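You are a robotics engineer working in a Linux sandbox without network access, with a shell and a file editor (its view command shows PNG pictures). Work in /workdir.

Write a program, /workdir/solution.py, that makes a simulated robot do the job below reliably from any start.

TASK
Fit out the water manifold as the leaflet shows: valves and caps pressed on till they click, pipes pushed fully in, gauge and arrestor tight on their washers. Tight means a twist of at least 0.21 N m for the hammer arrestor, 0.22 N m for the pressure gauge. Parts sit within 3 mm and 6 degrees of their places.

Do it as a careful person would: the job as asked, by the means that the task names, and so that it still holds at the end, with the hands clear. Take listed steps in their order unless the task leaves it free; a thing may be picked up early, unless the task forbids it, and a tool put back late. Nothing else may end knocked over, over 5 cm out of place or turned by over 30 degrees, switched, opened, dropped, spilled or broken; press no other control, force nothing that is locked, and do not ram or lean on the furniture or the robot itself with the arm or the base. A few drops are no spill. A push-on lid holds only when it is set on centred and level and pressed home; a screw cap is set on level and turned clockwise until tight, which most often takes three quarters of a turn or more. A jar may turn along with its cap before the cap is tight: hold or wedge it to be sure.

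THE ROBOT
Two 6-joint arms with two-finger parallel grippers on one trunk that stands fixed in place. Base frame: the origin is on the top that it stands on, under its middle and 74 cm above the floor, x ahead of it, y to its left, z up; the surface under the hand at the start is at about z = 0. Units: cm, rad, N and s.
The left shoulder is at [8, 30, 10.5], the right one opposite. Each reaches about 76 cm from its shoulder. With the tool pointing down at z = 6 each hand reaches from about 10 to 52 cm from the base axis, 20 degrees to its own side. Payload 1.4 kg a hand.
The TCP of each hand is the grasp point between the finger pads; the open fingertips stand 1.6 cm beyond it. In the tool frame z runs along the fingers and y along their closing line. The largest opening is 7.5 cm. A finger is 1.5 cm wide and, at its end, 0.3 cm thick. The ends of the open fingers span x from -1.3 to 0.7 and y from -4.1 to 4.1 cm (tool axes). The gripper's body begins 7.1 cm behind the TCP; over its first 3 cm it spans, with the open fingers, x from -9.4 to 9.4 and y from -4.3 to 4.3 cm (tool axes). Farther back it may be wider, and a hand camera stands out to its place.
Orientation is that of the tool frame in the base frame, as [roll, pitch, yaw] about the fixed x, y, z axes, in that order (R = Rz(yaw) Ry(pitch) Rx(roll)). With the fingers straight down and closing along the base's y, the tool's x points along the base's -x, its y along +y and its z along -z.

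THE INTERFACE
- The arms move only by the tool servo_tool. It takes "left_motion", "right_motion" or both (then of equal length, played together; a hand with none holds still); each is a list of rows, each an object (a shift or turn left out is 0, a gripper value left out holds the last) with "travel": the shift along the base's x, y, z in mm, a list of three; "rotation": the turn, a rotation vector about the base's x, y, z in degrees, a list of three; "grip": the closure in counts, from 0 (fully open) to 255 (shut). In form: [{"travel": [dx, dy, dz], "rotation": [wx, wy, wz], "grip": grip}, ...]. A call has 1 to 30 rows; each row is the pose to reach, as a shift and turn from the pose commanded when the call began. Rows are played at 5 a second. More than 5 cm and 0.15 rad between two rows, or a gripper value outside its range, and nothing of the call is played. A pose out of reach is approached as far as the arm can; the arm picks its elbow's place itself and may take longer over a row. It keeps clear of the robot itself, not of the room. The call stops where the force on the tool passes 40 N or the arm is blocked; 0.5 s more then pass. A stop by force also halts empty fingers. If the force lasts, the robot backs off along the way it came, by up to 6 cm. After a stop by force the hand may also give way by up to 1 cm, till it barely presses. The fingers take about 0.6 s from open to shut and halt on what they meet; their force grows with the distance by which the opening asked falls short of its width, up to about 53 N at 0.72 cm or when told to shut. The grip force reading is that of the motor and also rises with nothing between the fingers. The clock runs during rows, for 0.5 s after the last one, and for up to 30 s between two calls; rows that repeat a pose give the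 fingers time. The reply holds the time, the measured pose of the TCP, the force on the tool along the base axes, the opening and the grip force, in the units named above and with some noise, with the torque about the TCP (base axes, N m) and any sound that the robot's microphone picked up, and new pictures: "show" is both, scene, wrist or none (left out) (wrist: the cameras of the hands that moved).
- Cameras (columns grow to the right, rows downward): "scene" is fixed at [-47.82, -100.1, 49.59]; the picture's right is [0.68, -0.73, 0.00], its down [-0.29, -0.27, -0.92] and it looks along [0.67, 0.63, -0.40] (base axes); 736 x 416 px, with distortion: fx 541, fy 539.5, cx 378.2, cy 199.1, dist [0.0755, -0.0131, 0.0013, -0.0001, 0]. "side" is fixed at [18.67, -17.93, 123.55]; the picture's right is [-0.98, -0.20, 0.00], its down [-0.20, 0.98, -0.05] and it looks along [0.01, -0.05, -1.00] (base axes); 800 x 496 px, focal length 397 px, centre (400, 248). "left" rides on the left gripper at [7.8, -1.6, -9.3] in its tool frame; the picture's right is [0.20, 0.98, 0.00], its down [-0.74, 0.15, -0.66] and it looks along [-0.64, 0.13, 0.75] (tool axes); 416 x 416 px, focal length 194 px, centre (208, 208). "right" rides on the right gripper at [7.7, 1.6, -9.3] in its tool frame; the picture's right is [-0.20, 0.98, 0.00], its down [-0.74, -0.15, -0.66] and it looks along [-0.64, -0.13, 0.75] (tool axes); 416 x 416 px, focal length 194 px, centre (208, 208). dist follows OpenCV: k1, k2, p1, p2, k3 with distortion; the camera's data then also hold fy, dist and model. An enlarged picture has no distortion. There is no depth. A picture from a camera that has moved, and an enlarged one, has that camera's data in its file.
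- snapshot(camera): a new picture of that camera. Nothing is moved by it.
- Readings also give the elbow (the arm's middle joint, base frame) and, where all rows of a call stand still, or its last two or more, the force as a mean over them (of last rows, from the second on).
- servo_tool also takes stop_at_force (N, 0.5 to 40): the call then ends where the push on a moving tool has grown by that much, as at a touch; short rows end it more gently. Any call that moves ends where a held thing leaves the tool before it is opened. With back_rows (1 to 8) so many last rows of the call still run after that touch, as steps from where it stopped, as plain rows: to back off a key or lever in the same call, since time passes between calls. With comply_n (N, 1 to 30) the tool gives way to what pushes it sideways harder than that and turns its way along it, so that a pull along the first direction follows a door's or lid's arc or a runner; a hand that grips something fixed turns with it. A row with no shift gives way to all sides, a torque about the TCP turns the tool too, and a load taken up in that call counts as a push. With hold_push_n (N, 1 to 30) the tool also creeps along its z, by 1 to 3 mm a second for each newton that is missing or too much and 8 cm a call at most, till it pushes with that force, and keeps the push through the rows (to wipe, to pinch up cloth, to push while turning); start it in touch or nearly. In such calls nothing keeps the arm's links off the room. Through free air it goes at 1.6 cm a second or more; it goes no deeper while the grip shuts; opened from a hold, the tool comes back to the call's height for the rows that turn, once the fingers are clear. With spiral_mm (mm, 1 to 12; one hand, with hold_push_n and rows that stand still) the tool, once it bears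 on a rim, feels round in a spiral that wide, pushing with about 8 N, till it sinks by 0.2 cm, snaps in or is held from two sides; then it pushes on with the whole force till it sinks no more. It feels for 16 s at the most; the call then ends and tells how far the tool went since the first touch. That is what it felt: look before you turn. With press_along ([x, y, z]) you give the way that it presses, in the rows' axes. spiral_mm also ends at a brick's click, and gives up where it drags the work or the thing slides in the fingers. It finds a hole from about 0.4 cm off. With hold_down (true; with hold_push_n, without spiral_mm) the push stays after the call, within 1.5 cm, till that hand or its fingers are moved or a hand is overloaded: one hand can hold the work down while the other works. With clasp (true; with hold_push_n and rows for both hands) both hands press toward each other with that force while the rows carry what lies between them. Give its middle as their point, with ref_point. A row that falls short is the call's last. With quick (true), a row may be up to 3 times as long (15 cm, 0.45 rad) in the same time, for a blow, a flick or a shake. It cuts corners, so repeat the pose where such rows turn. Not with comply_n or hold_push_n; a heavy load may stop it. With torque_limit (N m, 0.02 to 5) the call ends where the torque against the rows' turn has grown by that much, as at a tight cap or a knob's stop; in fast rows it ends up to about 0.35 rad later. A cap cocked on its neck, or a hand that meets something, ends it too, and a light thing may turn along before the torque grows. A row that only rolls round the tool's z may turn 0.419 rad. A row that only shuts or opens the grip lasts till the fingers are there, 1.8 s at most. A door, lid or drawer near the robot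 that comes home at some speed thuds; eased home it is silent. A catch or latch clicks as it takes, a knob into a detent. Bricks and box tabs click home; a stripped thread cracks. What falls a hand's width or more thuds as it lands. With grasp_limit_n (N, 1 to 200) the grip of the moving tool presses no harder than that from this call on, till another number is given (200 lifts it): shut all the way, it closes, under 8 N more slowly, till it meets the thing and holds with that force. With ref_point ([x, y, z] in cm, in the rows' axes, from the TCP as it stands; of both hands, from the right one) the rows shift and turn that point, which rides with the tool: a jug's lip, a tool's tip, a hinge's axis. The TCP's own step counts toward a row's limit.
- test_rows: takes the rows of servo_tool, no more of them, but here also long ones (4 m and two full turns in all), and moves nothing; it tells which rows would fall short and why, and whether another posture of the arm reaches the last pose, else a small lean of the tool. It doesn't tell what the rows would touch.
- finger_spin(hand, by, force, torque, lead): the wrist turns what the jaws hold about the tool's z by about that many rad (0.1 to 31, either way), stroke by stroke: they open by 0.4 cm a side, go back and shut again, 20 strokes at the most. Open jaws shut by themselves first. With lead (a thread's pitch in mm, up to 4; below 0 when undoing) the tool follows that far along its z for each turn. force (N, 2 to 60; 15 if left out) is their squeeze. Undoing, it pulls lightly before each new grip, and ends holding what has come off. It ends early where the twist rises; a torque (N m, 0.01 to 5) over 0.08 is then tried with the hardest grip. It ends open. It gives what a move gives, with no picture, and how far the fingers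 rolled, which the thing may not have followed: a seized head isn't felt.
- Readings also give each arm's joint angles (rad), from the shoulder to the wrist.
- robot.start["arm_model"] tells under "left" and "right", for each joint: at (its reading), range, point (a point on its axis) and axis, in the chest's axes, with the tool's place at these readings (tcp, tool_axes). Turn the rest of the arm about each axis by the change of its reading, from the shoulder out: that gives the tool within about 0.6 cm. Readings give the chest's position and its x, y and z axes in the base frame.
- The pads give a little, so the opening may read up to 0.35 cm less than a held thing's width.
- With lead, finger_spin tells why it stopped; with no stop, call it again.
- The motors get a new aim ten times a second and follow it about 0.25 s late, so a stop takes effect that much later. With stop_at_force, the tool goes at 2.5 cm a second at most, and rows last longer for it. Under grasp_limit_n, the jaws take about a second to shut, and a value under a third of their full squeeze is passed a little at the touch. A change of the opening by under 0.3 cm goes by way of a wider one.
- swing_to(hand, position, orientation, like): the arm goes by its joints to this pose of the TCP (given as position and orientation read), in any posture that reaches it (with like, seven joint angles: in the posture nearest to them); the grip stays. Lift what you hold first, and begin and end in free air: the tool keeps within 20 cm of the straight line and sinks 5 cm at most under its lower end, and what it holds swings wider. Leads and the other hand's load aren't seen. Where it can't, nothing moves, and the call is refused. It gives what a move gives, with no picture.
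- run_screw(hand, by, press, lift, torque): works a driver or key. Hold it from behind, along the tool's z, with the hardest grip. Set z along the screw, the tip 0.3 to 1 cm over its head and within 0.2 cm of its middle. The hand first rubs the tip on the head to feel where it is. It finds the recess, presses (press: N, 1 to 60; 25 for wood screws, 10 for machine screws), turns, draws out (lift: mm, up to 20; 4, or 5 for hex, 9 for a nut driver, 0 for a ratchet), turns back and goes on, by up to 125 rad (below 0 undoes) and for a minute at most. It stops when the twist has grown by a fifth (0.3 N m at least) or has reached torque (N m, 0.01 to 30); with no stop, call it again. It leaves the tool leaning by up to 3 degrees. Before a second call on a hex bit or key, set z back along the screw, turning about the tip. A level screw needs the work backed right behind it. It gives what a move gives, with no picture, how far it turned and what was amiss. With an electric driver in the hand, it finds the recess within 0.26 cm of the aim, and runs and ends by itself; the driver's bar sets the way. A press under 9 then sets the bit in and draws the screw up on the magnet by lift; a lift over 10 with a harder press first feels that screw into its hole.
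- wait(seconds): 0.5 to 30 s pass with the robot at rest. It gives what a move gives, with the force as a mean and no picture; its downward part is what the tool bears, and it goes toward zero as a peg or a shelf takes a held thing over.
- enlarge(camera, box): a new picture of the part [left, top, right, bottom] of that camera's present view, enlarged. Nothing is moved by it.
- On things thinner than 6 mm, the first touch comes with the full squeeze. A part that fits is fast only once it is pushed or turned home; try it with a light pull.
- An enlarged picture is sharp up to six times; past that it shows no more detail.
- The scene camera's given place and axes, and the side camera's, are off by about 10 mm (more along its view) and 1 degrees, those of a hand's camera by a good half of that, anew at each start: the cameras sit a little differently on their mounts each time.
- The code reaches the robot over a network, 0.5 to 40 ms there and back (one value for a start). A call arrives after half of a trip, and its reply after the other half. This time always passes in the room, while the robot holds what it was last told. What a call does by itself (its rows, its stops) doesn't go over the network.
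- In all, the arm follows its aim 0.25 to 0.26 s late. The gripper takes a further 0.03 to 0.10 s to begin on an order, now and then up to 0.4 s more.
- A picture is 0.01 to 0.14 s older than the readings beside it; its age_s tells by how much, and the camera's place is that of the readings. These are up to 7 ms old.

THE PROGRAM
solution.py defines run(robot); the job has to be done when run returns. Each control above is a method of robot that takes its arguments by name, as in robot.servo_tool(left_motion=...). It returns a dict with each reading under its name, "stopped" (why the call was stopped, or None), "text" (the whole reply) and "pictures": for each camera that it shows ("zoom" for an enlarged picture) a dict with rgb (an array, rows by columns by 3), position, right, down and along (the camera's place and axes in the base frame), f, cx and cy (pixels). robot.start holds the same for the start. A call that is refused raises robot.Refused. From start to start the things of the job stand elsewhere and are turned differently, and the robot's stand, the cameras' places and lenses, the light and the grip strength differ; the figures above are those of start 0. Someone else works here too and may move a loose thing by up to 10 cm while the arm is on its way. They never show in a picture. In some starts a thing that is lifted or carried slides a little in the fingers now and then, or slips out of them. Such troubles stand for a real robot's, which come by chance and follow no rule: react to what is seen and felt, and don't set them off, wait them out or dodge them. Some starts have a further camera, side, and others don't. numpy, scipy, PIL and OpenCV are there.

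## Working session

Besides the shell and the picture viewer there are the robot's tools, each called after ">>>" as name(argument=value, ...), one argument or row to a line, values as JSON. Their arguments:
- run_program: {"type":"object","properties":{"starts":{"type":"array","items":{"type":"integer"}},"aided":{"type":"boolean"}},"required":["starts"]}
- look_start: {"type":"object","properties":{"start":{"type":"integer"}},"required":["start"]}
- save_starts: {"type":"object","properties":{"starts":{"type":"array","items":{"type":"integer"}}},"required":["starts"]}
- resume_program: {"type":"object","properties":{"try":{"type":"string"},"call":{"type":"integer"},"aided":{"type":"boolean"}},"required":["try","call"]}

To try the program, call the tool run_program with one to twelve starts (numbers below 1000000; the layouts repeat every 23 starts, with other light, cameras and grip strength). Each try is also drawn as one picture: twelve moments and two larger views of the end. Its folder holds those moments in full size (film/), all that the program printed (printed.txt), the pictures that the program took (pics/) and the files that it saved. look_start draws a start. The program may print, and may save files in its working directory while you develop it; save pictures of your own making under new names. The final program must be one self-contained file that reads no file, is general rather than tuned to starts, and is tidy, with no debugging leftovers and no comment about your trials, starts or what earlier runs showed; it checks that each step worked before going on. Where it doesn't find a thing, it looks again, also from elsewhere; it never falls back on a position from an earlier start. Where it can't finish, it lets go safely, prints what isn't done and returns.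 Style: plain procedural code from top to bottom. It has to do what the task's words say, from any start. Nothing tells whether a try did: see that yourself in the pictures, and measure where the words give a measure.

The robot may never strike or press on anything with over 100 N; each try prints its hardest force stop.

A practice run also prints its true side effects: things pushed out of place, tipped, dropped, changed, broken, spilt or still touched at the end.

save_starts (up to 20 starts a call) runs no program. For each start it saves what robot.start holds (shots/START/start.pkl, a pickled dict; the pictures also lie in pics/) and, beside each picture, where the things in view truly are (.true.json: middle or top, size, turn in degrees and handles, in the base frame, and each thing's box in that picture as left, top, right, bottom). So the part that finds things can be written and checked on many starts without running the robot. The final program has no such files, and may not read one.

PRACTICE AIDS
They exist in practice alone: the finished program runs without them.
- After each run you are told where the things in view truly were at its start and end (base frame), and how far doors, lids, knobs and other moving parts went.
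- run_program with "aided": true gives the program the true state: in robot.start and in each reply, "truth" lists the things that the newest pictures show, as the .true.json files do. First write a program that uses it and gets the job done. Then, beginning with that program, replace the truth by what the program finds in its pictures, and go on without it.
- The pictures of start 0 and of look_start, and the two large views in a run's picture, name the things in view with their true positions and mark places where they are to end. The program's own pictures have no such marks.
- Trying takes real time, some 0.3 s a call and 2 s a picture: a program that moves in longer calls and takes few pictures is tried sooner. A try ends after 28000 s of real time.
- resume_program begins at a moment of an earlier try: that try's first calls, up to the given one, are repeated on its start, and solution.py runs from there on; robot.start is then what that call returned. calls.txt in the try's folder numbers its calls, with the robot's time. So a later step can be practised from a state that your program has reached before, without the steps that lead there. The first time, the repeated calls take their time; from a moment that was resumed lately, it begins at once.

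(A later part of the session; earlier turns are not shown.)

```bash
cd /workdir; ls; wc -l solution.py; cat src/80_mount.py
```

```text
dev
old
pics
runs
shots
solution.py
src
start0
v
2027 solution.py
# ---------------------------------------------------------------- fitting a part

# For each kind: its seat on the manifold or on a valve, how deep it goes on, and the pushes to try (N).
FITS = {"washer": (at(z=BOSS_SEAT), 1.73, [0.5, 1]), "arrestor": (at(z=6.6), 0.58, []), "gauge": (at(z=6.6), 0.58, []),
        "cap": (at(z=STUB_SEAT), 2.18, range(8, 25, 4)), "pipe": (OUTLET @ at(z=5.95), 2.36, range(4, 11, 3)),
        "valve": (at(z=STUB_SEAT) @ turn(Z, -QUARTER), 2.18, range(8, 25, 4)),
        "handle": (at(z=5.63), 1.14, range(3, 13, 3))}
CLICKING, THREADED = ("cap", "valve"), ("arrestor", "gauge")
TIGHT_LEVEL, THREAD_DROP, TIGHT_TWIST = 5.9, 0.18 / (2 * np.pi), 0.4
# Where to feel for an opening that the part misses although the two look lined up.
FEELERS = 0.2 * np.array([(0, 0), (0, 0), (1, 0), (0, 1), (0, -1), (-1, 0), (1.4, 1.4), (1.4, -1.4), (-1.4, 0)])


def tip_of(part):
    return np.array([0.0, 0.0, SHAPES[part["kind"]]["low"][Z]])


def offset(part, pose, goal):
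    """Where a part's tip is from its place, in the goal's axes."""
    return apply(inv(goal) @ pose, tip_of(part)) - tip_of(part)


def started(part, goal):
    """Whether a part is some way on its place. The deeper it is, the less it matters how central it looks."""
    off = offset(part, part["pose"], goal)
    deep = FITS[part["kind"]][1] - 0.28 - off[Z]
    return deep > 0 and norm(off[:2]) < min(0.3 + 2 * deep, 0.8)


def sight_up(job, arm, goal, free=False):
    """Look at the held part and its place together. Gives the goal as the arm reckons it; None without the part."""
    if not check_hold(job, arm, free):
        return None
    part = arm["load"]
    tip = apply(part["pose"], tip_of(part))
    view = photograph(arm, tip, 22)
    take_fix(arm, view, standing_in(job, view), free)
    part["pose"] = tool_now(arm) @ part["held"]
    aim = at(*apply(tool_now(arm) @ inv(tool_in(view)), tip) - tip) @ goal
    log(" SIGHT", part["kind"], offset(part, part["pose"], aim), np.degrees(gap(aim, part["pose"])[:3]), "drift", aim[:3, 3] - goal[:3, 3], arm["force"])  #D
    aside = offset(part, part["pose"], aim)[:2]
    return aim @ at(*aside - aside.clip(-0.1, 0.1)) if started(part, aim) else aim


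def push(arm, aim, force):
    """Press the held part on along the way to its place. Gives how far it went."""
    part = arm["load"]
    out = offset(part, tool_now(arm) @ part["held"], aim)[Z]
    # A pipe may catch in its fitting where it halts, so it goes home in one stroke.
    ahead = aim @ at(z=-0.2 if part["kind"] == "pipe" else max(out - 0.6, -0.2))
    if out > -0.9 and holding(arm):
        press(arm, ahead @ inv(part["held"]), apply(ahead, tip_of(part)), -force * aim[:3, Z])
    log("  push", force, offset(part, tool_now(arm) @ part["held"], aim), np.degrees(gap(aim, tool_now(arm) @ part["held"])[:3]), arm["force"])  #D
    return out - offset(part, tool_now(arm) @ part["held"], aim)[Z]


def enter(job, arm, goal):
    """Start the held part onto its place. Gives the goal as the arm reckons it, or None if it would not go."""
    part = arm["load"]
    depth, lead, misses = FITS[part["kind"]][1], np.zeros(2), 0
    poised = [eased(arm, at(z=rise) @ goal @ at(z=depth + 0.7) @ inv(part["held"])) for rise in (1.8, 1.0, 0.3)]
    if not travel(job, arm, max(poised, key=lambda joints: min(leeway(joints), -0.015))):
        return None
    aim = sight_up(job, arm, goal, True)
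    for _ in range(12):
        if aim is None or misses == len(FEELERS):
            break
        back, rim, inside = (aim @ at(*lead + FEELERS[misses], depth + out) @ inv(part["held"])
                             for out in (0.7, 0.3, -0.3 if part["kind"] == "pipe" else -0.9))
        if leeway(joints_for(arm, np.array([rim, inside]))).min() < -0.04:
            break
        out = offset(part, part["pose"], aim)[Z]
        drawn_back = eased(arm, at(*goal[:3, Z] * max(depth + 0.5 - out, 0)) @ tool_now(arm))
        follow(arm, [drawn_back, run_up(arm, at(z=1) @ back, rim, apply(part["held"], tip_of(part)))], 0.4)
        if not follow(arm, [eased(arm, rim), eased(arm, inside)], 0.15, False):
            break
        if part["kind"] == "pipe":
            push(arm, aim @ at(*lead + FEELERS[misses]), 2)
        aim = sight_up(job, arm, goal)
        if aim is not None:
            if started(part, aim):
                return aim
            miss = offset(part, part["pose"], aim)[:2] - FEELERS[misses]
            lead = (lead - 0.6 * miss).clip(-0.4, 0.4)
            misses += norm(miss) < 0.15
    slide(arm, at(z=1) @ at(*2 * goal[:3, Z]) @ tool_now(arm))
    return None


def push_home(job, arm, goal, aim):
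    """Press the started part on, harder and rocking it where it sticks. Tells whether it went home."""
    part = arm["load"]
    kind = part["kind"]
    for effort, rocking in ((1.0, 0.0), (1.2, 1.5), (1.4, 2.5)):
        for force, aside in zip(FITS[kind][2], rocking * (0.3 if kind == "pipe" else 1) * FEELERS[1:]):
            for _ in range(8):
                if "snap" in arm["heard"] or push(arm, aim @ at(*aside), effort * force) <= 0.2:
                    break
        relax(arm)
        aim = sight_up(job, arm, goal)
        if aim is None or "snap" in arm["heard"]:
            break
        if kind not in CLICKING and offset(part, part["pose"], aim)[Z] < (0.9 if kind == "washer" else 0.17):
            return True
    return "snap" in arm["heard"]


def twist_on(arm, drag):
    """Turn the held part on in small steps while the twist keeps rising. Tells whether it got tight."""
    for step in range(7):
        aim = solve(nudge(chain(arm["aim"])[-1], np.array([0, 0, -0.06, 0, 0, 0])))
        if leeway(aim) < -0.02 or not play(arm, [aim] * 3):
            break
        log("  twist", arm["twist"], drag, arm["joints"])  #D
        if not 0.05 * (step - 1) < arm["twist"] - drag < TIGHT_TWIST:
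            break
    return arm["twist"] - drag >= TIGHT_TWIST


def screw_down(job, arm, aim, fresh):
    """Turn the held part clockwise, stroke by stroke and slowly toward the end. Tells whether it got tight."""
    grasp, angles, things = inv(aim) @ tool_now(arm), np.arange(40, -41, -1) * 0.1, around(job, arm)
    free = [leeway(joints) > 0.03 and elbow_room(arm, joints) > 0
            and clearance(arm_balls(arm, joints, 7.5), things) > 0.2
            for joints in joints_for(arm, aim @ turn(Z, angles) @ grasp)]
    first, last = 40 - np.cumprod(free[39::-1]).sum(), 40 + np.cumprod(free[41:]).sum()
    here, turned, opening, drags = 40, 0.0, arm["width"] + 2.6, [0.1]
    for _ in range(50):
        start, easy = here, fresh and turned + angles[here] - angles[last] < 20
        tools = aim @ at(z=fresh * max(TIGHT_LEVEL - aim[Z, 3], -turned * THREAD_DROP)) @ turn(Z, angles) @ grasp
        through = follow(arm, joints_for(arm, at(z=-0.25) @ tools[start:last + 1]), 1.0 if easy else 0.6, False,
                         torque_limit=0.45 if easy else 0.3)
        here = first + np.argmin(norm(joints_for(arm, tools[first:last + 1]) - arm["joints"], axis=1))
        turned += angles[start] - angles[here]
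        log(" stroke", first, start, here, last, turned, through, arm["twist"], arm["force"], arm["width"], tool_now(arm)[Z, 3])  #D
        if through and arm["twist"] < np.median(drags) + 0.15:
            drags.append(arm["twist"])
        elif twist_on(arm, max(np.median(drags), 0)):
            return True
        if not holding(arm) or turned > 50:
            break
        if through or here > last - 4:
            set_jaws(arm, opening)
            follow(arm, joints_for(arm, tools[first:here + 1][::-1]))
            set_jaws(arm, 0)
            here = first
    return False


def in_place(job, arm, part, goal):
    """Look at a part that has been let go on its place. Gives how far it stands out; infinity if it isn't there."""
    view, axis = photograph(arm, apply(goal, SHAPES[part["kind"]]["middle"]), 20), abs(goal[:3, Z])
    part.update(pose=goal, spread=np.r_[0.01 + 0.1 * axis, 0.05 + 0.5 * axis])
    take_fix(arm, view, standing_in(job, view))
    sights = [(view, part["kind"], SAME, hand_in(view) + [MANIFOLD] + standing_in(job, view, part))]
    fits = [fit(sights, goal @ at(z=out), part["spread"], CLOSELY) for out in (0, 0.6, 1.2, 1.8)]
    pose, _, _ = fits[0] if fits[0][1] > best_of(fits)[1] - 0.1 else best_of(fits)
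    step = gap(goal, unspun(part["kind"], pose, goal))
    out = 0.0 if "snap" in arm["heard"] else max(step[3:] @ goal[:3, Z], 0)
    part["pose"] = nudge(goal, step * np.r_[axis, 0, 0, 0]) @ at(z=out * (out > 0.18))
    agreement = colour_match(view, paints(view, []), part)[0]
    log(" IN PLACE", part["kind"], view["id"], fits[0][1], best_of(fits)[1], agreement, step * ([57.3] * 3 + [1] * 3))  #D
    mark("fit%04d" % view["id"], (view["eye"], part["kind"], pose))  #D
    return out if agreement > 0.1 else np.inf


def mount(job, move):
    """Fit the held part at the move's end and let go of it. Tells whether it is seen to sit there."""
    arm, goal = move["arm"], move["end"]
    part, arm["heard"] = arm["load"], ""
    threaded, aim = part["kind"] in THREADED, enter(job, arm, goal)
    if aim is None:
        job["setbacks"].append(goal @ inv(part["held"]))
        return False
    for attempt in range(3):
        if attempt and not take_hold(job, part, dict(move, start=part["pose"])):
            break
        done = screw_down(job, arm, aim, attempt == 0) if threaded else push_home(job, arm, goal, aim)
        let_go(arm)
        out = in_place(job, arm, part, at(z=threaded * (TIGHT_LEVEL - goal[Z, 3])) @ goal)
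        if done and out < (0.45 if part["kind"] == "pipe" else 0.3):
            return True
        if part["kind"] not in CLICKING + THREADED and out < 0.12 * (1 + attempt):
            return True
    return False
```

```bash
cd /workdir; cat src/40_arm.py; cat src/78_handle.py
```

```text
# ---------------------------------------------------------------- the arms' geometry

LINKS = ((at(z=10.5), Z), (at(x=2), Y), (at(z=26.4), Y), (at(x=-6, z=24.5), Y), (at(z=7.4), X), (SAME, Z))
FLANGE_TO_TOOL = at(4.4, 0, 16.63)
LOWEST = np.array([-2.56, -1.515, 0.52, -1.515, -1.515, -2.04])
HIGHEST = np.array([2.56, 2.04, 3.03, 1.515, 1.515, 2.04])
WEIGHTS = ((1, 13.7, (0, 0, 13.2)), (2, 9.8, (-3, 0, 12.25)), (3, 4.4, (5, 0, 5)), (4, 3.9, (0, 0, 0)),
           (5, 5.9, (0.3, 0, 7)))
STIFFNESS = np.array([95, 95, 95, 10, 10, 10.0])
SAG = np.radians([0, 0.07, 0.12, 0.37, 0.6, 0])
PLAY = np.radians([0.14, 0.05, 0.02, 0.03, 0.03, 0.04])
# What an arm's calibration holds: its stand, the joints' offsets, sag and play, and the camera's seat.
TRIM_SPREAD = np.r_[0.01, 0.01, 0.1, 3, 3, 1, np.radians([0.01, 1.5, 1.5, 4, 4, 4]), SAG / 2 + 1e-6, PLAY / 2,
                    0.01, 0.01, 0.01, 0.1, 0.1, 0.1]


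def chain(joints):
    """The frames of the six links and of the tool, on the arm's own foot."""
    frames = [SAME]
    for k, (link, axis) in enumerate(LINKS):
        frames.append(frames[-1] @ link @ turn(axis, joints[..., k]))
    return frames[1:] + [frames[-1] @ FLANGE_TO_TOOL]


def solve(tool):
    """The joint angles for tool poses given on the arm's own foot; NaN where out of reach."""
    wrist = (tool @ inv(FLANGE_TO_TOOL))[..., :3, 3]
    swing = np.arctan2(wrist[..., Y], wrist[..., X])
    hand = turn(Z, -swing) @ tool
    pitch = np.arctan2(hand[..., 0, 2], hand[..., 2, 2]) % (2 * np.pi)
    out = np.hypot(wrist[..., X], wrist[..., Y]) - 2 - 7.4 * np.sin(pitch)
    high = wrist[..., Z] - 10.5 - 7.4 * np.cos(pitch)
    upper, fore = 26.4, np.hypot(24.5, 6)
    cosine = (out ** 2 + high ** 2 - upper ** 2 - fore ** 2) / (2 * upper * fore)
    bend = np.arccos(np.where(abs(cosine) < 1.01, cosine.clip(-1, 1), np.nan))
    shoulder = np.arctan2(out, high) - np.arctan2(fore * np.sin(bend), upper + fore * cosine)
    elbow = bend + np.arctan2(6, 24.5)
    return np.stack([swing, shoulder, elbow, pitch - shoulder - elbow, -np.arcsin(hand[..., 1, 2].clip(-1, 1)),
                     np.arctan2(hand[..., 1, 0], hand[..., 1, 1])], axis=-1)


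def leeway(joints):
    """How far the joints are from their nearest limit; negative where they cannot be taken."""
    return np.nan_to_num(np.minimum(joints - LOWEST, HIGHEST - joints).min(-1), nan=-1.0)


def torques(frames, point, force):
    """The joint torques (N m) that a force at a point on the arm amounts to."""
    moments = np.cross(np.eye(3), force) / 100
    return np.stack([((point - frame[..., :3, 3]) @ moments * frame[..., :3, axis]).sum(-1)
                     for frame, (_, axis) in zip(frames, LINKS)], axis=-1)


def own_weight(joints):
    frames = chain(joints)
    return sum(torques(frames, (frames[link] @ at(*middle))[..., :3, 3], -weight * UP) * (np.arange(6) <= link)
               for link, weight, middle in WEIGHTS)


def joint_error(trim, load, way=0.0):
    """By how much the true joint angles exceed their readings."""
    slack = np.radians(0.15) * np.tanh(load / 0.05) * (np.arange(6) == 4)
    return trim[6:12] + (SAG + trim[12:18]) * load + slack - (PLAY + trim[18:24]) * way


def true_tool(arm, trim, joints, load, way):
    tool = chain(joints + joint_error(trim, load, way))[-1]
    return nudge(arm["stand"], trim[:6]) @ tool @ nudge(SAME, trim[24:])


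def footing(arm):
    """The frame in the world on which the calibrated joints build."""
    return nudge(arm["stand"], arm["trim"][:6])


def tool_at(arm, joints, way=0.0):
    """The tool's true pose in the world at these joint readings."""
    return true_tool(arm, arm["trim"], joints, own_weight(joints), way)


def tool_now(arm):
    return tool_at(arm, arm["joints"], arm["way"])


def joints_for(arm, tool):
    """The joint readings at which the tool truly has this pose in the world."""
    trim = arm["trim"]
    joints = solve(inv(footing(arm)) @ tool @ inv(nudge(SAME, trim[24:])))
    return joints - joint_error(trim, own_weight(joints - trim[6:12]))


def true_joints(arm, joints):
    """The angles at which the joints really stand at these readings."""
    angles = solve(inv(arm["pedestal"]) @ tool_at(arm, joints))
    return np.where(np.isnan(angles), joints, angles)


def calibrate(arm):
    """Fit the arm's trim to all the places where its camera has seen the manifold."""
    joints, way, tools, pivots, roots = (np.array(column) for column in zip(*arm["fixes"]))
    load = own_weight(joints)
    spots = inv(tools) @ np.array([at(*pivot) for pivot in pivots])

    def misfit(trim):
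        return np.einsum("nij,nj->ni", roots, gap(tools @ spots, true_tool(arm, trim, joints, load, way) @ spots))

    trim = arm["trim"]
    for softness in (30, 6, 3):
        now = misfit(trim)
        weight = np.repeat(1 / (1 + (now ** 2).sum(1) / softness ** 2), 6) ** 0.5
        rates = np.array([(misfit(trim + 1e-5 * e) - now).ravel() / 1e-5 for e in np.eye(len(trim))])
        trim = trim - np.linalg.solve(rates * weight @ rates.T + np.diag(TRIM_SPREAD ** -2),
                                      rates * weight @ now.ravel() + trim / TRIM_SPREAD ** 2)
    arm["trim"] = trim
    # The readings are true in the posture that the arm began in, which tells where its foot really stands.
    shift = (tool_at(arm, arm["first"]) - footing(arm) @ chain(arm["first"])[-1])[:2, 3]
    arm["pedestal"] = at(*shift, -footing(arm)[Z, 3]) @ footing(arm)
    log("calibrate", arm["name"], len(joints), np.sort(norm(misfit(trim), axis=1))[[0, len(joints) // 2, -1]])  #D


# ---------------------------------------------------------------- moving an arm

def new_arm(robot, name):
    side = 1 if name == "left" else -1
    arm = {"robot": robot, "name": name, "side": side, "foot": at(6, 30 * side), "stand": at(6, 30 * side),
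           "trim": np.zeros(len(TRIM_SPREAD)), "fixes": [], "way": np.zeros(6), "load": None, "heard": "",
           "table": None, "grasps": {}, "objections": {}, "lag": np.repeat([0.005, 0.009], [2, 4]),
           "doubt": doubts(0.003, 0.004)}
    take_reading(arm, robot.start)
    arm.update(aim=arm["joints"], first=arm["joints"], pedestal=arm["stand"], berth=tucked(arm, -1.2))
    picture = robot.start["pictures"][name]
    camera = at(*picture["position"])
    camera[:3, :3] = Rotation.from_matrix(np.c_[picture["right"], picture["down"], picture["along"]]).as_matrix()
    arm["camera"] = inv(arm["foot"] @ chain(arm["joints"])[-1]) @ camera
    arm["lens"] = {"f": picture["f"], "centre": np.array([picture["cx"], picture["cy"]]), "size": len(picture["rgb"])}
    return arm


def take_reading(arm, reply):
    name = arm["name"]
    tool = at(*reply[name + "_position"])
    tool[:3, :3] = Rotation.from_euler("xyz", reply[name + "_orientation"]).as_matrix()
    arm["joints"] = solve(inv(arm["foot"]) @ tool)
    arm["width"] = reply[name + "_width"]
    arm["force"] = np.array(reply.get(name + "_mean force", reply[name + "_wrist_force"]))
    arm["twist"] = reply[name + "_ft_torque"][Z]
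    arm["heard"] += reply.get("text", "").lower()
    arm["reply"] = reply  #D


def objection(arm, path):
    """Ask the robot why it would not take these postures, if at all; it keeps a margin of its own from its body."""
    hub = np.r_[path[0][0], tucked(arm, 0)[1:5], path[0][5]]
    way_in = [*np.linspace(arm["aim"], hub, 6)[1:], *np.linspace(hub, path[0], 5)[1:-1]]
    try:
        text = arm["robot"].test_rows(**rows_for(arm, [*way_in, *path]))["text"]
    except arm["robot"].Refused:
        return "refused"
    short = re.search(r"fall short: row (\d+, )*(\d+)", text)
    return text if short and int(short[2]) > len(way_in) else ""


def row_count(path):
    """How many rows each step of a joint path needs at full speed.

    A nearly straight elbow has to move slowly, or the hand strays from its readings.
    """
    path = np.asarray(path)
    tools = chain(path)[-1]
    steps = gap(tools[:-1], tools[1:])
    return np.maximum.reduce([norm(steps[:, :3], axis=1) / 0.14, norm(steps[:, 3:], axis=1) / 4.6,
                              abs(np.diff(path, axis=0)).max(1) / 0.25, abs(np.diff(18 / (path[:, 2] - 0.1)))])


def rows_for(arm, path):
    """The rows that take the tool from its commanded pose along a joint path."""
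    tools = chain(np.array([arm["aim"], *path]))[-1]
    return {arm["name"] + "_motion": [{"rotation": np.degrees(step[:3]).tolist(), "travel": (10 * step[3:]).tolist()}
                                      for step in gap(tools[0], tools[1:])]}


def play(arm, path, **options):
    """Command one row for each set of joint angles. Tells whether all of them were played."""
    path = np.array([arm["aim"], *np.clip(path, LOWEST - 0.015, HIGHEST + 0.015)])
    path = [row for a, b, count in zip(path, path[1:], row_count(path))
            for row in np.linspace(a, b, int(count * 0.97) + 2)[1:]]
    for first in range(0, len(path), 30):
        try:
            reply = arm["robot"].servo_tool(**rows_for(arm, path[first:first + 30]), **options)
        except arm["robot"].Refused:
            log("ERROR refused")  #D
            return False
        take_reading(arm, reply)
        short = re.search(r"out of reach.*?row (\d+)", reply["text"])
        arm["aim"] = arm["joints"] if reply["stopped"] else path[first:first + (int(short[1]) if short else 30)][-1]
        if reply["stopped"] or short:
            arm["doubt"] = doubts(0.05, 0.001)
            return False
    return True


def trail(arm, joints):
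    """How far friction keeps each joint behind its aim; the shoulder rubs the more, the more it bears."""
    return arm["lag"] * (1 + 0.18 * abs(own_weight(joints)) * (np.arange(6) == 1))


def doubts(aim, lag):
    """The covariance of the commanded pose and the six lags, from their spreads as angles."""
    return np.diag(np.repeat([aim, 30 * aim, lag, lag], 3) ** 2)


def learn_friction(arm, way):
    """Kalman step on the commanded pose and the joints' friction, from where they came to rest going that way."""
    def corrected(error):
        return solve(at(*error[3:6]) @ chain(aim)[-1] @ nudge(SAME, np.r_[error[:3], 0, 0, 0]))

    aim, doubt = arm["aim"], arm["doubt"]
    surprise = arm["joints"] + trail(arm, aim) * way - aim
    rates = np.vstack([[(corrected(1e-5 * e) - aim) / 1e-5 for e in np.eye(6)],
                       -np.diag(trail(arm, aim) / arm["lag"] * way)])
    scatter = rates.T @ doubt @ rates + np.diag(np.where(way == 0, 0.012, 0.003) ** 2)
    oddness = surprise @ inv(scatter) @ surprise / 20
    gain = doubt @ rates @ inv(scatter) / max(oddness, 1)
    if leeway(corrected(gain @ surprise)) > -1:
        arm["aim"] = corrected(gain @ surprise)
        arm["lag"] = np.clip(arm["lag"] + (gain @ surprise)[6:], 0.001, 0.03)
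        arm["doubt"] = doubt - gain @ rates.T @ doubt + doubts(0.0002 + 0.005 * np.clip(oddness - 1, 0, 2), 0.0004)


def follow(arm, route, speed=1.0, free=True, **options):
    """Go along a joint path, easing in and out and leading the joints' friction. Tells whether it got there.

    A move that ends free of any touch also teaches how much friction there is.
    """
    route = np.array([arm["joints"], *route])
    if np.isnan(route).any():
        return False
    fine = np.vstack([np.linspace(a, b, 8, endpoint=False) for a, b in zip(route, route[1:])] + [route[-1]])
    marks = np.r_[0, np.cumsum(row_count(fine) + 1e-6)]
    count = int(marks[-1] / speed) + 4
    pace = np.minimum(np.minimum(np.arange(1, count + 1) / 2, np.arange(count, 0, -1) / 3.5 - 0.15), 1)
    path = np.array([np.interp(np.cumsum(pace) / pace.sum() * marks[-1], marks, joint) for joint in fine.T]).T
    ways = [np.clip((arm["aim"] - arm["joints"]) / trail(arm, arm["joints"]), -1, 1)]
    for step in np.diff([route[0], *path], axis=0):
        ways.append(np.clip(ways[-1] + step / 0.002, -1, 1))
    last_stretch = path[-1] - [route[0], *path][-min(count + 1, 7)]
    path = path + trail(arm, path) * ways[1:]
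    if not play(arm, [*path, path[-1]], **options):
        return False
    way = np.sign(last_stretch) * (last_stretch * ways[-1] > 0.015)
    arm["way"] = np.where(way == 0, arm["way"], way)
    log("  follow", len(path), "miss", (1000 * (arm["joints"] - route[-1])).round(), "way", way, "lag", (1000 * arm["lag"]).round(), arm["force"], arm["twist"])  #D
    if free:
        learn_friction(arm, way)
    return True


def eased(arm, tool, most=0.5):
    """The joints for a pose, with the tool leant outward about its tip as far as the wrist needs."""
    outward = tool[:3, 3] - arm["stand"][:3, 3]
    hinge = at(*tool[:3, 3]) @ turn(Z, np.arctan2(outward[Y], outward[X]))
    choices = joints_for(arm, hinge @ turn(Y, -np.arange(0, most, 0.01)) @ inv(hinge) @ tool)
    return choices[np.argmax(leeway(choices).clip(max=0.02).round(2))]


def line(arm, start, end):
    """The joint path that takes the tool straight from one pose toward another, as far as it can."""
    step = gap(start, end)
    shares = np.linspace(0, 1, int(norm(step[3:]) / 1.5 + 10 * norm(step[:3])) + 2)[1:]
    path = np.array([eased(arm, nudge(start, share * step)) for share in shares])
    return path[np.cumprod(leeway(path) > -0.05) > 0].clip(LOWEST, HIGHEST)


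def slide(arm, tool, speed=0.4, free=True):
    path = line(arm, tool_now(arm), tool)
    return len(path) > 0 and follow(arm, path, speed, free)


def set_jaws(arm, width, force=200):
    """Open the jaws to a width, or shut them (width 0) with at most that force."""
    rows = [{"grip": int(np.clip(round(255 * (1 - width / 7.5)), 0, 255))}] * 3
    take_reading(arm, arm["robot"].servo_tool(**{arm["name"] + "_motion": rows}, grasp_limit_n=force))


def upward(arm, tool):
    """The step that raises the tool by one centimetre. Close beside the arm's foot it slants away from that."""
    away = (tool @ at(z=1.6) - arm["pedestal"])[:3, 3] * [1, 1, 0]
    return UP + unit(away) * np.clip((13.5 - norm(away)) / 2, 0, 1)


def regain(arm):
    """Where a call was cut short, the pose that the motors aim at is unsure; a free move up shows it."""
    if arm["doubt"][0, 0] > 0.02 ** 2:
        slide(arm, at(*3 * upward(arm, tool_now(arm))) @ tool_now(arm))


def run_up(arm, start, end, spot):
    """A posture near the start from which every joint has to move to the end, so that none sticks."""
    goal = joints_for(arm, end)
    step = np.nan_to_num(eased(arm, start) - goal)
    choices = goal + np.where(abs(step) > 0.03, step, list(itertools.product((-0.028, 0.028), repeat=6)))
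    cramped = 30 * (0.01 - leeway(choices)).clip(0) + [max(1 - elbow_room(arm, joints), 0) for joints in choices]
    return choices[np.argmin(norm((tool_at(arm, choices) - start) @ np.r_[spot, 1], axis=1) + cramped)]


def press(arm, tool, point, force):
    """Aim the soft joints so far beyond a near pose that the tool, held there, pushes on a point with a force."""
    joints = eased(arm, tool)
    if leeway(joints) < -0.05:
        return False
    own = inv(footing(arm))
    strain = torques(chain(joints + arm["trim"][6:12]), apply(own, point), own[:3, :3] @ force) / STIFFNESS
    onward = np.nan_to_num(joints_for(arm, at(*unit(force)) @ tool) - joints)
    aim = joints + strain + trail(arm, joints) * np.clip(onward / 0.01, -1, 1)
    return play(arm, [*np.linspace(arm["aim"], aim, 5)[1:], aim])


def relax(arm):
    """Take the strain off the joints."""
    play(arm, [*np.linspace(arm["aim"], arm["joints"], 4)[1:], arm["joints"]])


# ---------------------------------------------------------------- picking up and setting down

IN_HAND = np.array([0.03, 0.15, 0.06, 0.35, 0.06, 0.35])


def check_place(job, arm, part, steady=False):
    """Look closely at a part and correct its pose. Tells whether it is there.

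    A steady part has just been measured, and is taken to have moved only where the picture plainly shows it.
    """
    view = photograph(arm, middle(part), span(part))
    painted, spread = paints_about(job, arm, view, part), part["spread"]
    sights = [(view, part["kind"], SAME, hand_in(view) + [MANIFOLD] + standing_in(job, view, part))]
    shifted, fits, stand = dict(part), [], at(*part["pose"][:3, 3])
    place_by_colour(view, painted, shifted)
    guesses = [(part, 1, 1), (shifted, 1, 1)] + [(part, 1 / 6, 1.25)] * steady
    if part["kind"] == "valve" and not steady:
        guesses += [(dict(part, pose=stand @ yaw @ inv(stand) @ part["pose"]), 1, 0.8) for yaw in ROUND[2::2]]
    for guess, share, favour in guesses:
        if favour < 1 and fits and best_of(fits)[1] > 0.42:
            break
        if (abs(middle(guess) - middle(part)) < 6 * spread[3:]).all():
            pose, score, _ = fit(sights, guess["pose"], share * spread, CLOSELY, middle(guess))
            pose = unspun(part["kind"], pose, part["pose"])
            agreement = colour_match(view, painted, dict(part, pose=pose))[0]
            log("    guess", view["id"], score, agreement, gap(part["pose"], pose)[3:])  #D
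            if agreement >= 0 and score > (0.12 if agreement > 0.8 else 0.22):
                fits.append((pose, favour * score))
    log(" check_place", part["kind"], view["id"], *([best_of(fits)[1], gap(part["pose"], best_of(fits)[0]) * ([57.3] * 3 + [1] * 3), best_of(fits)[0][:3, 3]] if fits else ["NO"]))  #D
    mark("fit%04d" % view["id"], (view["eye"], part["kind"], best_of(fits)[0] if fits else part["pose"]))  #D
    if fits:
        part["pose"] = best_of(fits)[0]
    return bool(fits)


def holding(arm):
    return arm["load"] is not None and arm["width"] > 0.25


def check_hold(job, arm, free=True):
    """Measure how the part sits between the fingers, where it may have slid. Tells whether it is there.

    A part that is not free is partly hidden by what it touches, so the last measurement then counts for more.
    """
    if not holding(arm):
        log("LOST")  #D
        return False
    part, tool = arm["load"], tool_now(arm)
    part["pose"] = tool @ part["held"]
    if part["blind"]:
        return True
    view = photograph(arm, middle(part), span(part))
    others = [dict(thing, pose=inv(tool) @ thing["pose"]) for thing in [MANIFOLD] + standing_in(job, view, part)]
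    view["eye"] = arm["camera"]
    sights, pivot = [(view, part["kind"], SAME, hand_in(view) + others)], np.zeros(3)
    before, share, favour = (part["gripped"], 0.3, 1.25) if free else (part["held"], 0.08, 1.6)
    held, score, _ = best_of(fit(sights, before, share * IN_HAND, CLOSELY[skip:], pivot) for skip in (0, 2))
    fits = [fit(sights, part["held"], IN_HAND, CLOSELY, pivot)]
    for enough, shifts, depths in ((0.42, (-0.5, 0, 0.5), (-0.4, 0.6)), (0.35, (-1.2, 0, 1.2), (0, 1.3))):
        if max(score, best_of(fits)[1]) < enough:
            fits += [fit(sights, at(x, 0, z) @ turn(Y, swing) @ part["held"], IN_HAND, CLOSELY, pivot, 250)
                     for x, z, swing in itertools.product(shifts, depths, np.multiply(shifts, 0.55))]
    if part["kind"] == "valve":
        # A valve may roll between the fingers, the farther where they hold it by its thin stem.
        fits += [fit(sights, part["held"] @ turn(Z, spin), IN_HAND.clip(0.1), CLOSELY, pivot, 250)
                 for spin in np.linspace(-0.8, 0.8, 15) if abs(spin) < 0.4 or arm["width"] < 1]
    slid, better, _ = best_of(fits)
    first = score  #D
    if better > favour * score:
        held, score = slid, better
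        part["gripped"] = unspun(part["kind"], slid, part["held"])
    held = unspun(part["kind"], held, part["held"])
    log(" check_hold", part["kind"], view["id"], first, better, "SLID" if score == better else "", gap(part["held"], held) * ([57.3] * 3 + [1] * 3), held[:3, 3], arm["width"])  #D
    mark("fit%04d" % view["id"], (view["eye"], part["kind"], held))  #D
    mark("hold%04d" % view["id"], (dict(part), others))  #D
    if score < 0.2:
        return False
    part["held"], part["pose"] = held, tool @ held
    return True


def drawn_off(arm, part, tool, spare):
    """The tool drawn back from a part till its TCP is about that far clear of it."""
    return at(*way_out(arm, tool) * max(heights(part).max() + spare - tool[Z, 3], 1)) @ tool


def close_in(job, arm, part, grasp, short):
    """Lower the open fingers round a part, to that much short of a grasp, till the picture shows it between them."""
    lead, allowed = np.zeros(3), np.array([0.25, 0.3, 0.2 if np.ptp(heights(part)) < 2 or arm["width"] < 3 else 0.35])
    short = short * way_out(arm, part["pose"] @ grasp)
    for attempt in range(4):
        tool = at(*lead + short) @ part["pose"] @ grasp
        if attempt:
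            slide(arm, drawn_off(arm, part, tool_now(arm), 2.5))
        path = line(arm, drawn_off(arm, part, tool, 1.8), tool)
        if not (len(path) and follow(arm, path, 0.3, False) and check_place(job, arm, part, True)):
            return False
        miss = gap(part["pose"] @ grasp, tool_now(arm))[3:] - short
        log(" close_in", miss @ tool_now(arm)[:3, :3], arm["force"])  #D
        if (abs(miss @ tool_now(arm)[:3, :3]) < allowed * (1 + attempt / 3)).all():
            return True
        lead = (lead - 0.7 * miss).clip(-0.5, 0.5) * (norm(miss) < 1)
    return False


def touch_down(arm, tool, short):
    """Feel the last of the way down to a grasp. A finger that lands on something tries a little to either side."""
    for aside in (0.0, 0.25, -0.25):
        if aside:
            slide(arm, at(z=short + 0.3) @ tool @ at(y=aside), 0.3, False)
        press(arm, at(z=-0.2) @ tool @ at(y=aside), tool_now(arm)[:3, 3], -1.5 * UP)
        log(" touch", gap(tool, tool_now(arm))[3:], arm["force"])  #D
        if tool_now(arm)[Z, 3] < tool[Z, 3] + 0.5:
            break


def let_go(arm):
    """Take the strain off the arm, open the fingers and lift them clear of the part."""
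    part = arm["load"]
    part.update(pose=tool_now(arm) @ part["held"], lost=not holding(arm))
    arm["load"] = None
    relax(arm)
    set_jaws(arm, arm["width"] + SPARE)
    slide(arm, drawn_off(arm, part, tool_now(arm), 3.2))


def set_down(job, arm, place):
    """Stand the held part on the table. Tells whether it came down on it; if not, the hand keeps it."""
    part = arm["load"]
    if not (travel(job, arm, eased(arm, at(z=3) @ place @ inv(part["held"]))) and check_hold(job, arm)):
        return False
    tool = place @ inv(part["held"])
    slide(arm, at(z=0.3) @ tool, 0.25, False)
    press(arm, at(z=-0.15) @ tool, tool[:3, 3], -1.5 * UP)
    log("DOWN", place[:3, 3], gap(tool, tool_now(arm)))  #D
    if tool_now(arm)[Z, 3] > tool[Z, 3] + 0.6:
        slide(arm, at(z=3) @ tool)
        return False
    let_go(arm)
    part.update(pose=place, spread=ON_A_TOP)
    return True


def put_aside(job, arm):
    """Get rid of a part that cannot be fitted as it is held, as gently as the room allows."""
    part = arm["load"]
    kind = part["kind"]
    log("ASIDE")  #D
    if holding(arm):
        lies = sorted(LIES[kind], key=lambda lie: -((lie @ ALIKE[kind])[:, Z, :3] @ part["pose"][Z, :3]).max())
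        lie = max(lies[0] @ ALIKE[kind], key=lambda pose: pose[Z, :3] @ part["pose"][Z, :3])
        places = np.array([resting(kind, spot @ yaw @ lie) for spot in free_spots(job, part) for yaw in ROUND])
        joints = joints_for(arm, at(z=1) @ places @ inv(part["held"]))
        handy = (k for k in np.argsort(-leeway(joints))
                 if leeway(joints[k]) > 0 and free_room(job, arm, joints[k]) > 0.7)
        if any(set_down(job, arm, places[k]) for k in itertools.islice(handy, 2)):
            return
    if holding(arm):
        spot = min(free_spots(job, part), key=lambda spot: abs(norm(gap(arm["stand"], spot)[3:]) - 30))
        tools = spot @ at(z=10) @ ROUND @ turn(Y, np.pi)
        joints = joints_for(arm, tools)
        travel(job, arm, joints[np.argmax(leeway(joints))])
        part["pose"] = tool_now(arm) @ part["held"]
        slide(arm, at(z=0.3 - min(heights(part).min(), tool_now(arm)[Z, 3] - 1.6)) @ tool_now(arm), 0.25, False)
    let_go(arm)


def hover(job, arm, part, tool, opening):
    """Bring the hand over a part, and open it as wide as there is room, to see between the fingers."""
    if arm["width"] > opening + 0.4:
        set_jaws(arm, opening)
    if not travel(job, arm, eased(arm, drawn_off(arm, part, tool, 3.2))):
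        return False
    things = around(job, arm, part)
    roomy = [width for width in (4.5, 6, 7.5) if clearance(arm_balls(arm, arm["joints"], width), things) > 0.5]
    set_jaws(arm, max([opening, *roomy]))
    return True


def take_hold(job, part, move):
    """Shut the fingers on a part where it lies. Tells whether they have it."""
    arm, grasp, opening = move["arm"], move["pose"], move["width"] + move["spare"]
    part["pose"], tool = move["start"], move["start"] @ grasp
    if not hover(job, arm, part, tool, opening):
        return False
    look_round(job, arm, part)
    if not check_place(job, arm, part):
        forget(job, part)
        look_round(job, arm)
        return False
    joints = joints_for(arm, part["pose"] @ grasp)
    if (norm(gap(tool, part["pose"] @ grasp) * [4, 4, 4, 1, 1, 1]) > 1.5 or leeway(joints) < -0.03
            or crowding(job, part, part["pose"], move, [joints], 0.4) == np.inf):
        return False
    set_jaws(arm, opening)
    flanked = part["kind"] == "pipe" or move["width"] < 1
    short = 0.9 if part["kind"] == "pipe" else 0.45 * (flanked or move["depth"] > 1.2)
    if not close_in(job, arm, part, grasp, short):
        slide(arm, drawn_off(arm, part, tool_now(arm), 3.2))
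        return False
    if flanked:
        # Narrowed fingers come down on top of a rack's ribs or a valve's nut, and so cannot pinch them.
        set_jaws(arm, move["width"] + 0.3)
    if short:
        touch_down(arm, part["pose"] @ grasp, short)
    held = inv(tool_now(arm)) @ part["pose"]
    set_jaws(arm, 0)
    part["held"] = part["gripped"] = at(y=-(held @ grasp)[Y, 3]) @ held
    arm["load"], part["blind"] = part, move["blind"]
    log(" shut", arm["width"])  #D
    if abs(arm["width"] + 0.1 - move["width"]) > 0.4:
        let_go(arm)
    return holding(arm)


def lift(job, arm):
    """Raise the part that was just gripped. Tells whether it came along without sliding far; if not, it is put back."""
    part, tool = arm["load"], tool_now(arm)
    before = part["held"]
    if slide(arm, at(*3.5 * upward(arm, tool)) @ tool) and check_hold(job, arm):
        if norm((part["held"] @ inv(before))[:3, 3]) < 0.6:
            return True
        tool = tool @ before @ inv(part["held"])
    if holding(arm):
        slide(arm, tool, 0.3, False)
    let_go(arm)
    return False
```

```bash
cd /workdir; ls runs | tail -30
```

```text
034_start42
034_start60
034_start62
034_start65
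034_start78
034_start9
035_start116
035_start117
035_start118
035_start121
035_start122
035_start123
035_start124
035_start125
035_start126
035_start127
035_start129
035_start134
036_start230
036_start234
036_start235
036_start243
036_start245
036_start246
036_start247
036_start248
036_start249
036_start250
036_start251
036_start252
```

```bash
cd /workdir; cat src/90_job.py; ls runs/036_start245; wc -l runs/036_start245/calls.txt; cat runs/036_start245/printed.txt
```

```text
# ---------------------------------------------------------------- the job

# The leaflet's steps in their order: the kind of part, its colour and its place along the manifold.
VALVES = [("red", STUBS[0]), ("red", STUBS[2]), ("blue", STUBS[3]), ("blue", STUBS[4])]
STEPS = ([("washer", "", BOSS_Y), ("washer", "", -BOSS_Y), ("arrestor", "", BOSS_Y), ("gauge", "", -BOSS_Y),
          ("cap", "", STUBS[1]), ("cap", "", STUBS[5])] + [("valve", "", y) for _, y in VALVES]
         + [(kind, colour, y) for kind in ("pipe", "handle") for colour, y in VALVES])


def handy_arm(job, point):
    return min(job["arms"], key=lambda arm: abs(norm(arm["stand"][:3, 3] - point) - 35))


def find_hole(job, part):
    """Look at a cap or a handle that may have rolled over from two sides, to learn which way its hole faces."""
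    kind, arm = part["kind"], handy_arm(job, middle(part))
    rolls = at(*SHAPES[kind]["middle"]) @ HOLES[kind][0] @ at(*-SHAPES[kind]["middle"])
    across, signs = min((part["pose"] @ rolls)[:, :3, Z], key=lambda axis: abs(axis[Z])), np.zeros(len(rolls))
    for x, y, _ in (across, -across):
        if face(job, arm, middle(part), 18, 0.85, np.arctan2(y, x)) and check_place(job, arm, part):
            view = photograph(arm, middle(part), span(part))
            screens = hand_in(view) + [MANIFOLD] + standing_in(job, view, part)
            signs += [hole_sign(view, kind, part["pose"] @ roll, screens) for roll in rolls]
            log("HOLE", kind, view["id"], signs)  #D
    part.update(pose=part["pose"] @ rolls[np.argmax(signs)], unsure=False)


def peer(job, wanted, point):
    """Look round a point from several sides till the wanted parts are known, however they lie."""
    arm = handy_arm(job, point)
    for heading in (0.0, np.pi, QUARTER):
        if not all_known(job, wanted) and face(job, arm, point * [1, 1, 0], 24, 0.35, heading):
            look_round(job, arm)
            if not all_known(job, wanted):
                look_round(job, arm, tumbled=wanted[0][0])


def search(job, wanted, near):
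    """Seek a missing part where it was last known, then all over the table, then at stray patches of its colour."""
    peer(job, wanted, near)
    job["hints"], visited = [], [near]
    sweep(job, wanted, 0.25)
    for paint, point in sorted(job["hints"], key=lambda hint: norm(hint[1] - near)):
        kind, colour = wanted[0]
        if kind in KINDS[paint] and colour in ("", paint) and min(norm(visited - point, axis=1)) > 10 > len(visited):
            visited.append(point)
            peer(job, wanted, point)


def goal_of(job, number):
    """The pose in which a step's part is to sit."""
    kind, _, y = STEPS[number]
    seat = at(y=y) @ (FITS["valve"][0] if kind in ("pipe", "handle") else SAME)
    for valve in job["parts"]:
        if valve["fitted"] and valve["kind"] == "valve" and abs(valve["pose"][Y, 3] - y) < 1:
            seat = valve["pose"]
    return seat @ FITS[kind][0]


def foreseen(job, first, last):
    """The job as it will stand once these steps are done too."""
    return dict(job, parts=job["parts"] + [{"kind": STEPS[k][0], "pose": goal_of(job, k)} for k in range(first, last)])


def last_turn(part):
    return max(k for k, step in enumerate(STEPS) if step[:2] == (part["kind"], part["colour"]))


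def parking_move(job, number, part):
    """A move that sets a part aside, to a place from which it can be taken when its turn comes."""
    later = foreseen(job, number, last_turn(part))
    return plan(job, part, goal_of(job, last_turn(part)), stopovers_for(later, part), later)


def bystanders(job, number, points, distance):
    """The loose parts for later steps that lie near these points."""
    return [part for part in job["parts"] if not part["fitted"] and last_turn(part) > number
            and min(norm(points - middle(part), axis=1)) < distance]


def clearing_move(job, number, chosen):
    """A move that saves a later part from being boxed in by this step, if one is needed."""
    soon = foreseen(job, number, number + 1)
    for part in bystanders(job, number, [middle(soon["parts"][-1])], 20):
        if_left = 0 if part is chosen else total(next_move(soon, [part], goal_of(job, last_turn(part))))
        move = parking_move(job, number, part) if if_left > 14 else None
        if total(move) + 2 < if_left:
            log("CLEAR", part["kind"], middle(part), if_left, total(move))  #D
            return move
    return None


def unblocking_move(job, number, awkward):
    """A move that takes another part out of this step's way, if that makes the step much less awkward."""
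    wanted, goal = loose(job, *STEPS[number][:2]), goal_of(job, number)
    for part in bystanders(job, number, [goal[:3, 3], *map(middle, wanted)], 16):
        without = dict(job)
        forget(without, part)
        if_gone = total(next_move(without, loose(without, *STEPS[number][:2]), goal))
        move = parking_move(job, number, part) if if_gone + 5 < awkward else None
        if total(move) < awkward + 6:
            log("CLEAR unblock", part["kind"], middle(part), awkward, if_gone, total(move))  #D
            return move
    return None


def choose_move(job, number, tidy):
    """The next move toward a step, or None. It may be one that tidies another part away first."""
    wanted = loose(job, *STEPS[number][:2])
    move = next_move(job, wanted, goal_of(job, number))
    if tidy and wanted and total(move) > 14:
        move = unblocking_move(job, number, total(move)) or move
    if tidy and move and move["final"]:
        move = clearing_move(job, number, move["part"]) or move
    return move


def make_move(job, move):
    """Take a part up and fit it or set it down. The hand is empty afterwards."""
    arm, part = move["arm"], move["part"]
    log("MOVE", part["kind"], arm["name"], move["width"], move["total"], move["final"], middle(part), part["pose"][Z, :3], joints_for(arm, move["start"] @ move["pose"]))  #D
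    try:
        if not (take_hold(job, part, move) and lift(job, arm)):
            job["setbacks"].append(move["start"] @ move["pose"])
            part["spread"] = np.minimum(part["spread"] + TUMBLED / 12, TUMBLED)
        elif move["final"]:
            part["fitted"] = mount(job, move)
        elif set_down(job, arm, move["end"]):
            part["pose"] = move["rest"]
        else:
            job["setbacks"].append(move["end"] @ move["pose"])
    except job["mishaps"] as mishap:
        log("ERROR mishap", __import__("traceback").format_exc())  #D
        print(f"A move with the {part['kind']} broke off: {mishap}")
        job["setbacks"].append(move["start"] @ move["pose"])
    if arm["load"]:
        put_aside(job, arm)
        part["unsure"] = True


def do_step(job, number):
    """Fit one part, taking it up anew as often as it gets away. Tells whether it sits in its place."""
    kind, colour, y = STEPS[number]
    wanted = [step[:2] for step in STEPS[number:] if step[:2] == (kind, colour)]
    near, searches = np.array([-12.0, y, 0.0]), 0
    for attempt in range(24):
        log("STEP", number, kind, colour, y)  #D
        mark("job", (job, number))  #D
        for part in job["parts"]:
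            if part["kind"] in HOLES and part["unsure"]:
                find_hole(job, part)
        move = choose_move(job, number, attempt < 10)
        if move is None:
            searches += 1
            if searches > 2:
                break
            for part in loose(job, kind, colour):
                near = middle(part)
                forget(job, part)
            search(job, wanted + wanted[:searches - 1], near)
            continue
        part = move["part"]
        known = [(part["kind"], part["colour"])] * len(loose(job, part["kind"], part["colour"]))
        make_move(job, move)
        if part["fitted"]:
            return True
        near = middle(part)
        if part.get("lost") or not check_place(job, move["arm"], part):
            job["fallen"] |= {part["kind"]} if "held" in part else set()
            forget(job, part)
            search(job, known, near)
        elif move["final"] and kind != "washer" and started(part, move["end"]):
            break
    return False


def new_job(robot):
    return {"arms": [new_arm(robot, "right"), new_arm(robot, "left")], "fixtures": [MANIFOLD], "parts": [],
            "setbacks": [], "hints": [], "fallen": set(), "mishaps": (robot.Refused, ValueError, cv2.error)}


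def run(robot):
    job, done = new_job(robot), 0
    try:
        if get_bearings(job):
            sweep(job, [step[:2] for step in STEPS])
            while done < len(STEPS) and do_step(job, done):
                done += 1
    except job["mishaps"] as mishap:
        log("ERROR mishap", __import__("traceback").format_exc())  #D
        print(f"The job broke off: {mishap}")
    if all(arm["fixes"] for arm in job["arms"]):
        travel(job, job["arms"][0], job["arms"][0]["berth"])
    if done < len(STEPS):
        print("Not fitted:", ", ".join(f"{colour} {kind}".strip() for kind, colour, _ in STEPS[done:]))


calls.txt
film
film.png
pics
printed.txt
solution.py
1871 runs/036_start245/calls.txt
```

```bash
cd /workdir; cat dev/lg; for d in runs/035_start*; do echo $d; grep -E "IN PLACE pipe" $d/printed.txt | cut -c1-150; done | head -80
```

```text
#!/bin/bash
# lg START [from to] : short log
d=$(ls -d /workdir/runs/*_start$1 2>/dev/null | tail -1); [[ $1 == *_* ]] && d=/workdir/runs/$1
awk -v a=${2:-0} -v b=${3:-99999} '$1>=a && $1<=b' $d/log.txt | grep -Ev "${4:-guess|follow|calibrate|travel|  fix|found}" | sed -E 's/ +/ /g; s/\[ /[/g; s/ \]/]/g; s/np.float64//g; s/([0-9]\.[0-9]{3})[0-9]+/\1/g' | cut -c1-${W:-170}
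runs/035_start116
runs/035_start117
runs/035_start118
runs/035_start121
runs/035_start122
runs/035_start123
runs/035_start124
runs/035_start125
runs/035_start126
runs/035_start127
runs/035_start129
runs/035_start134
```

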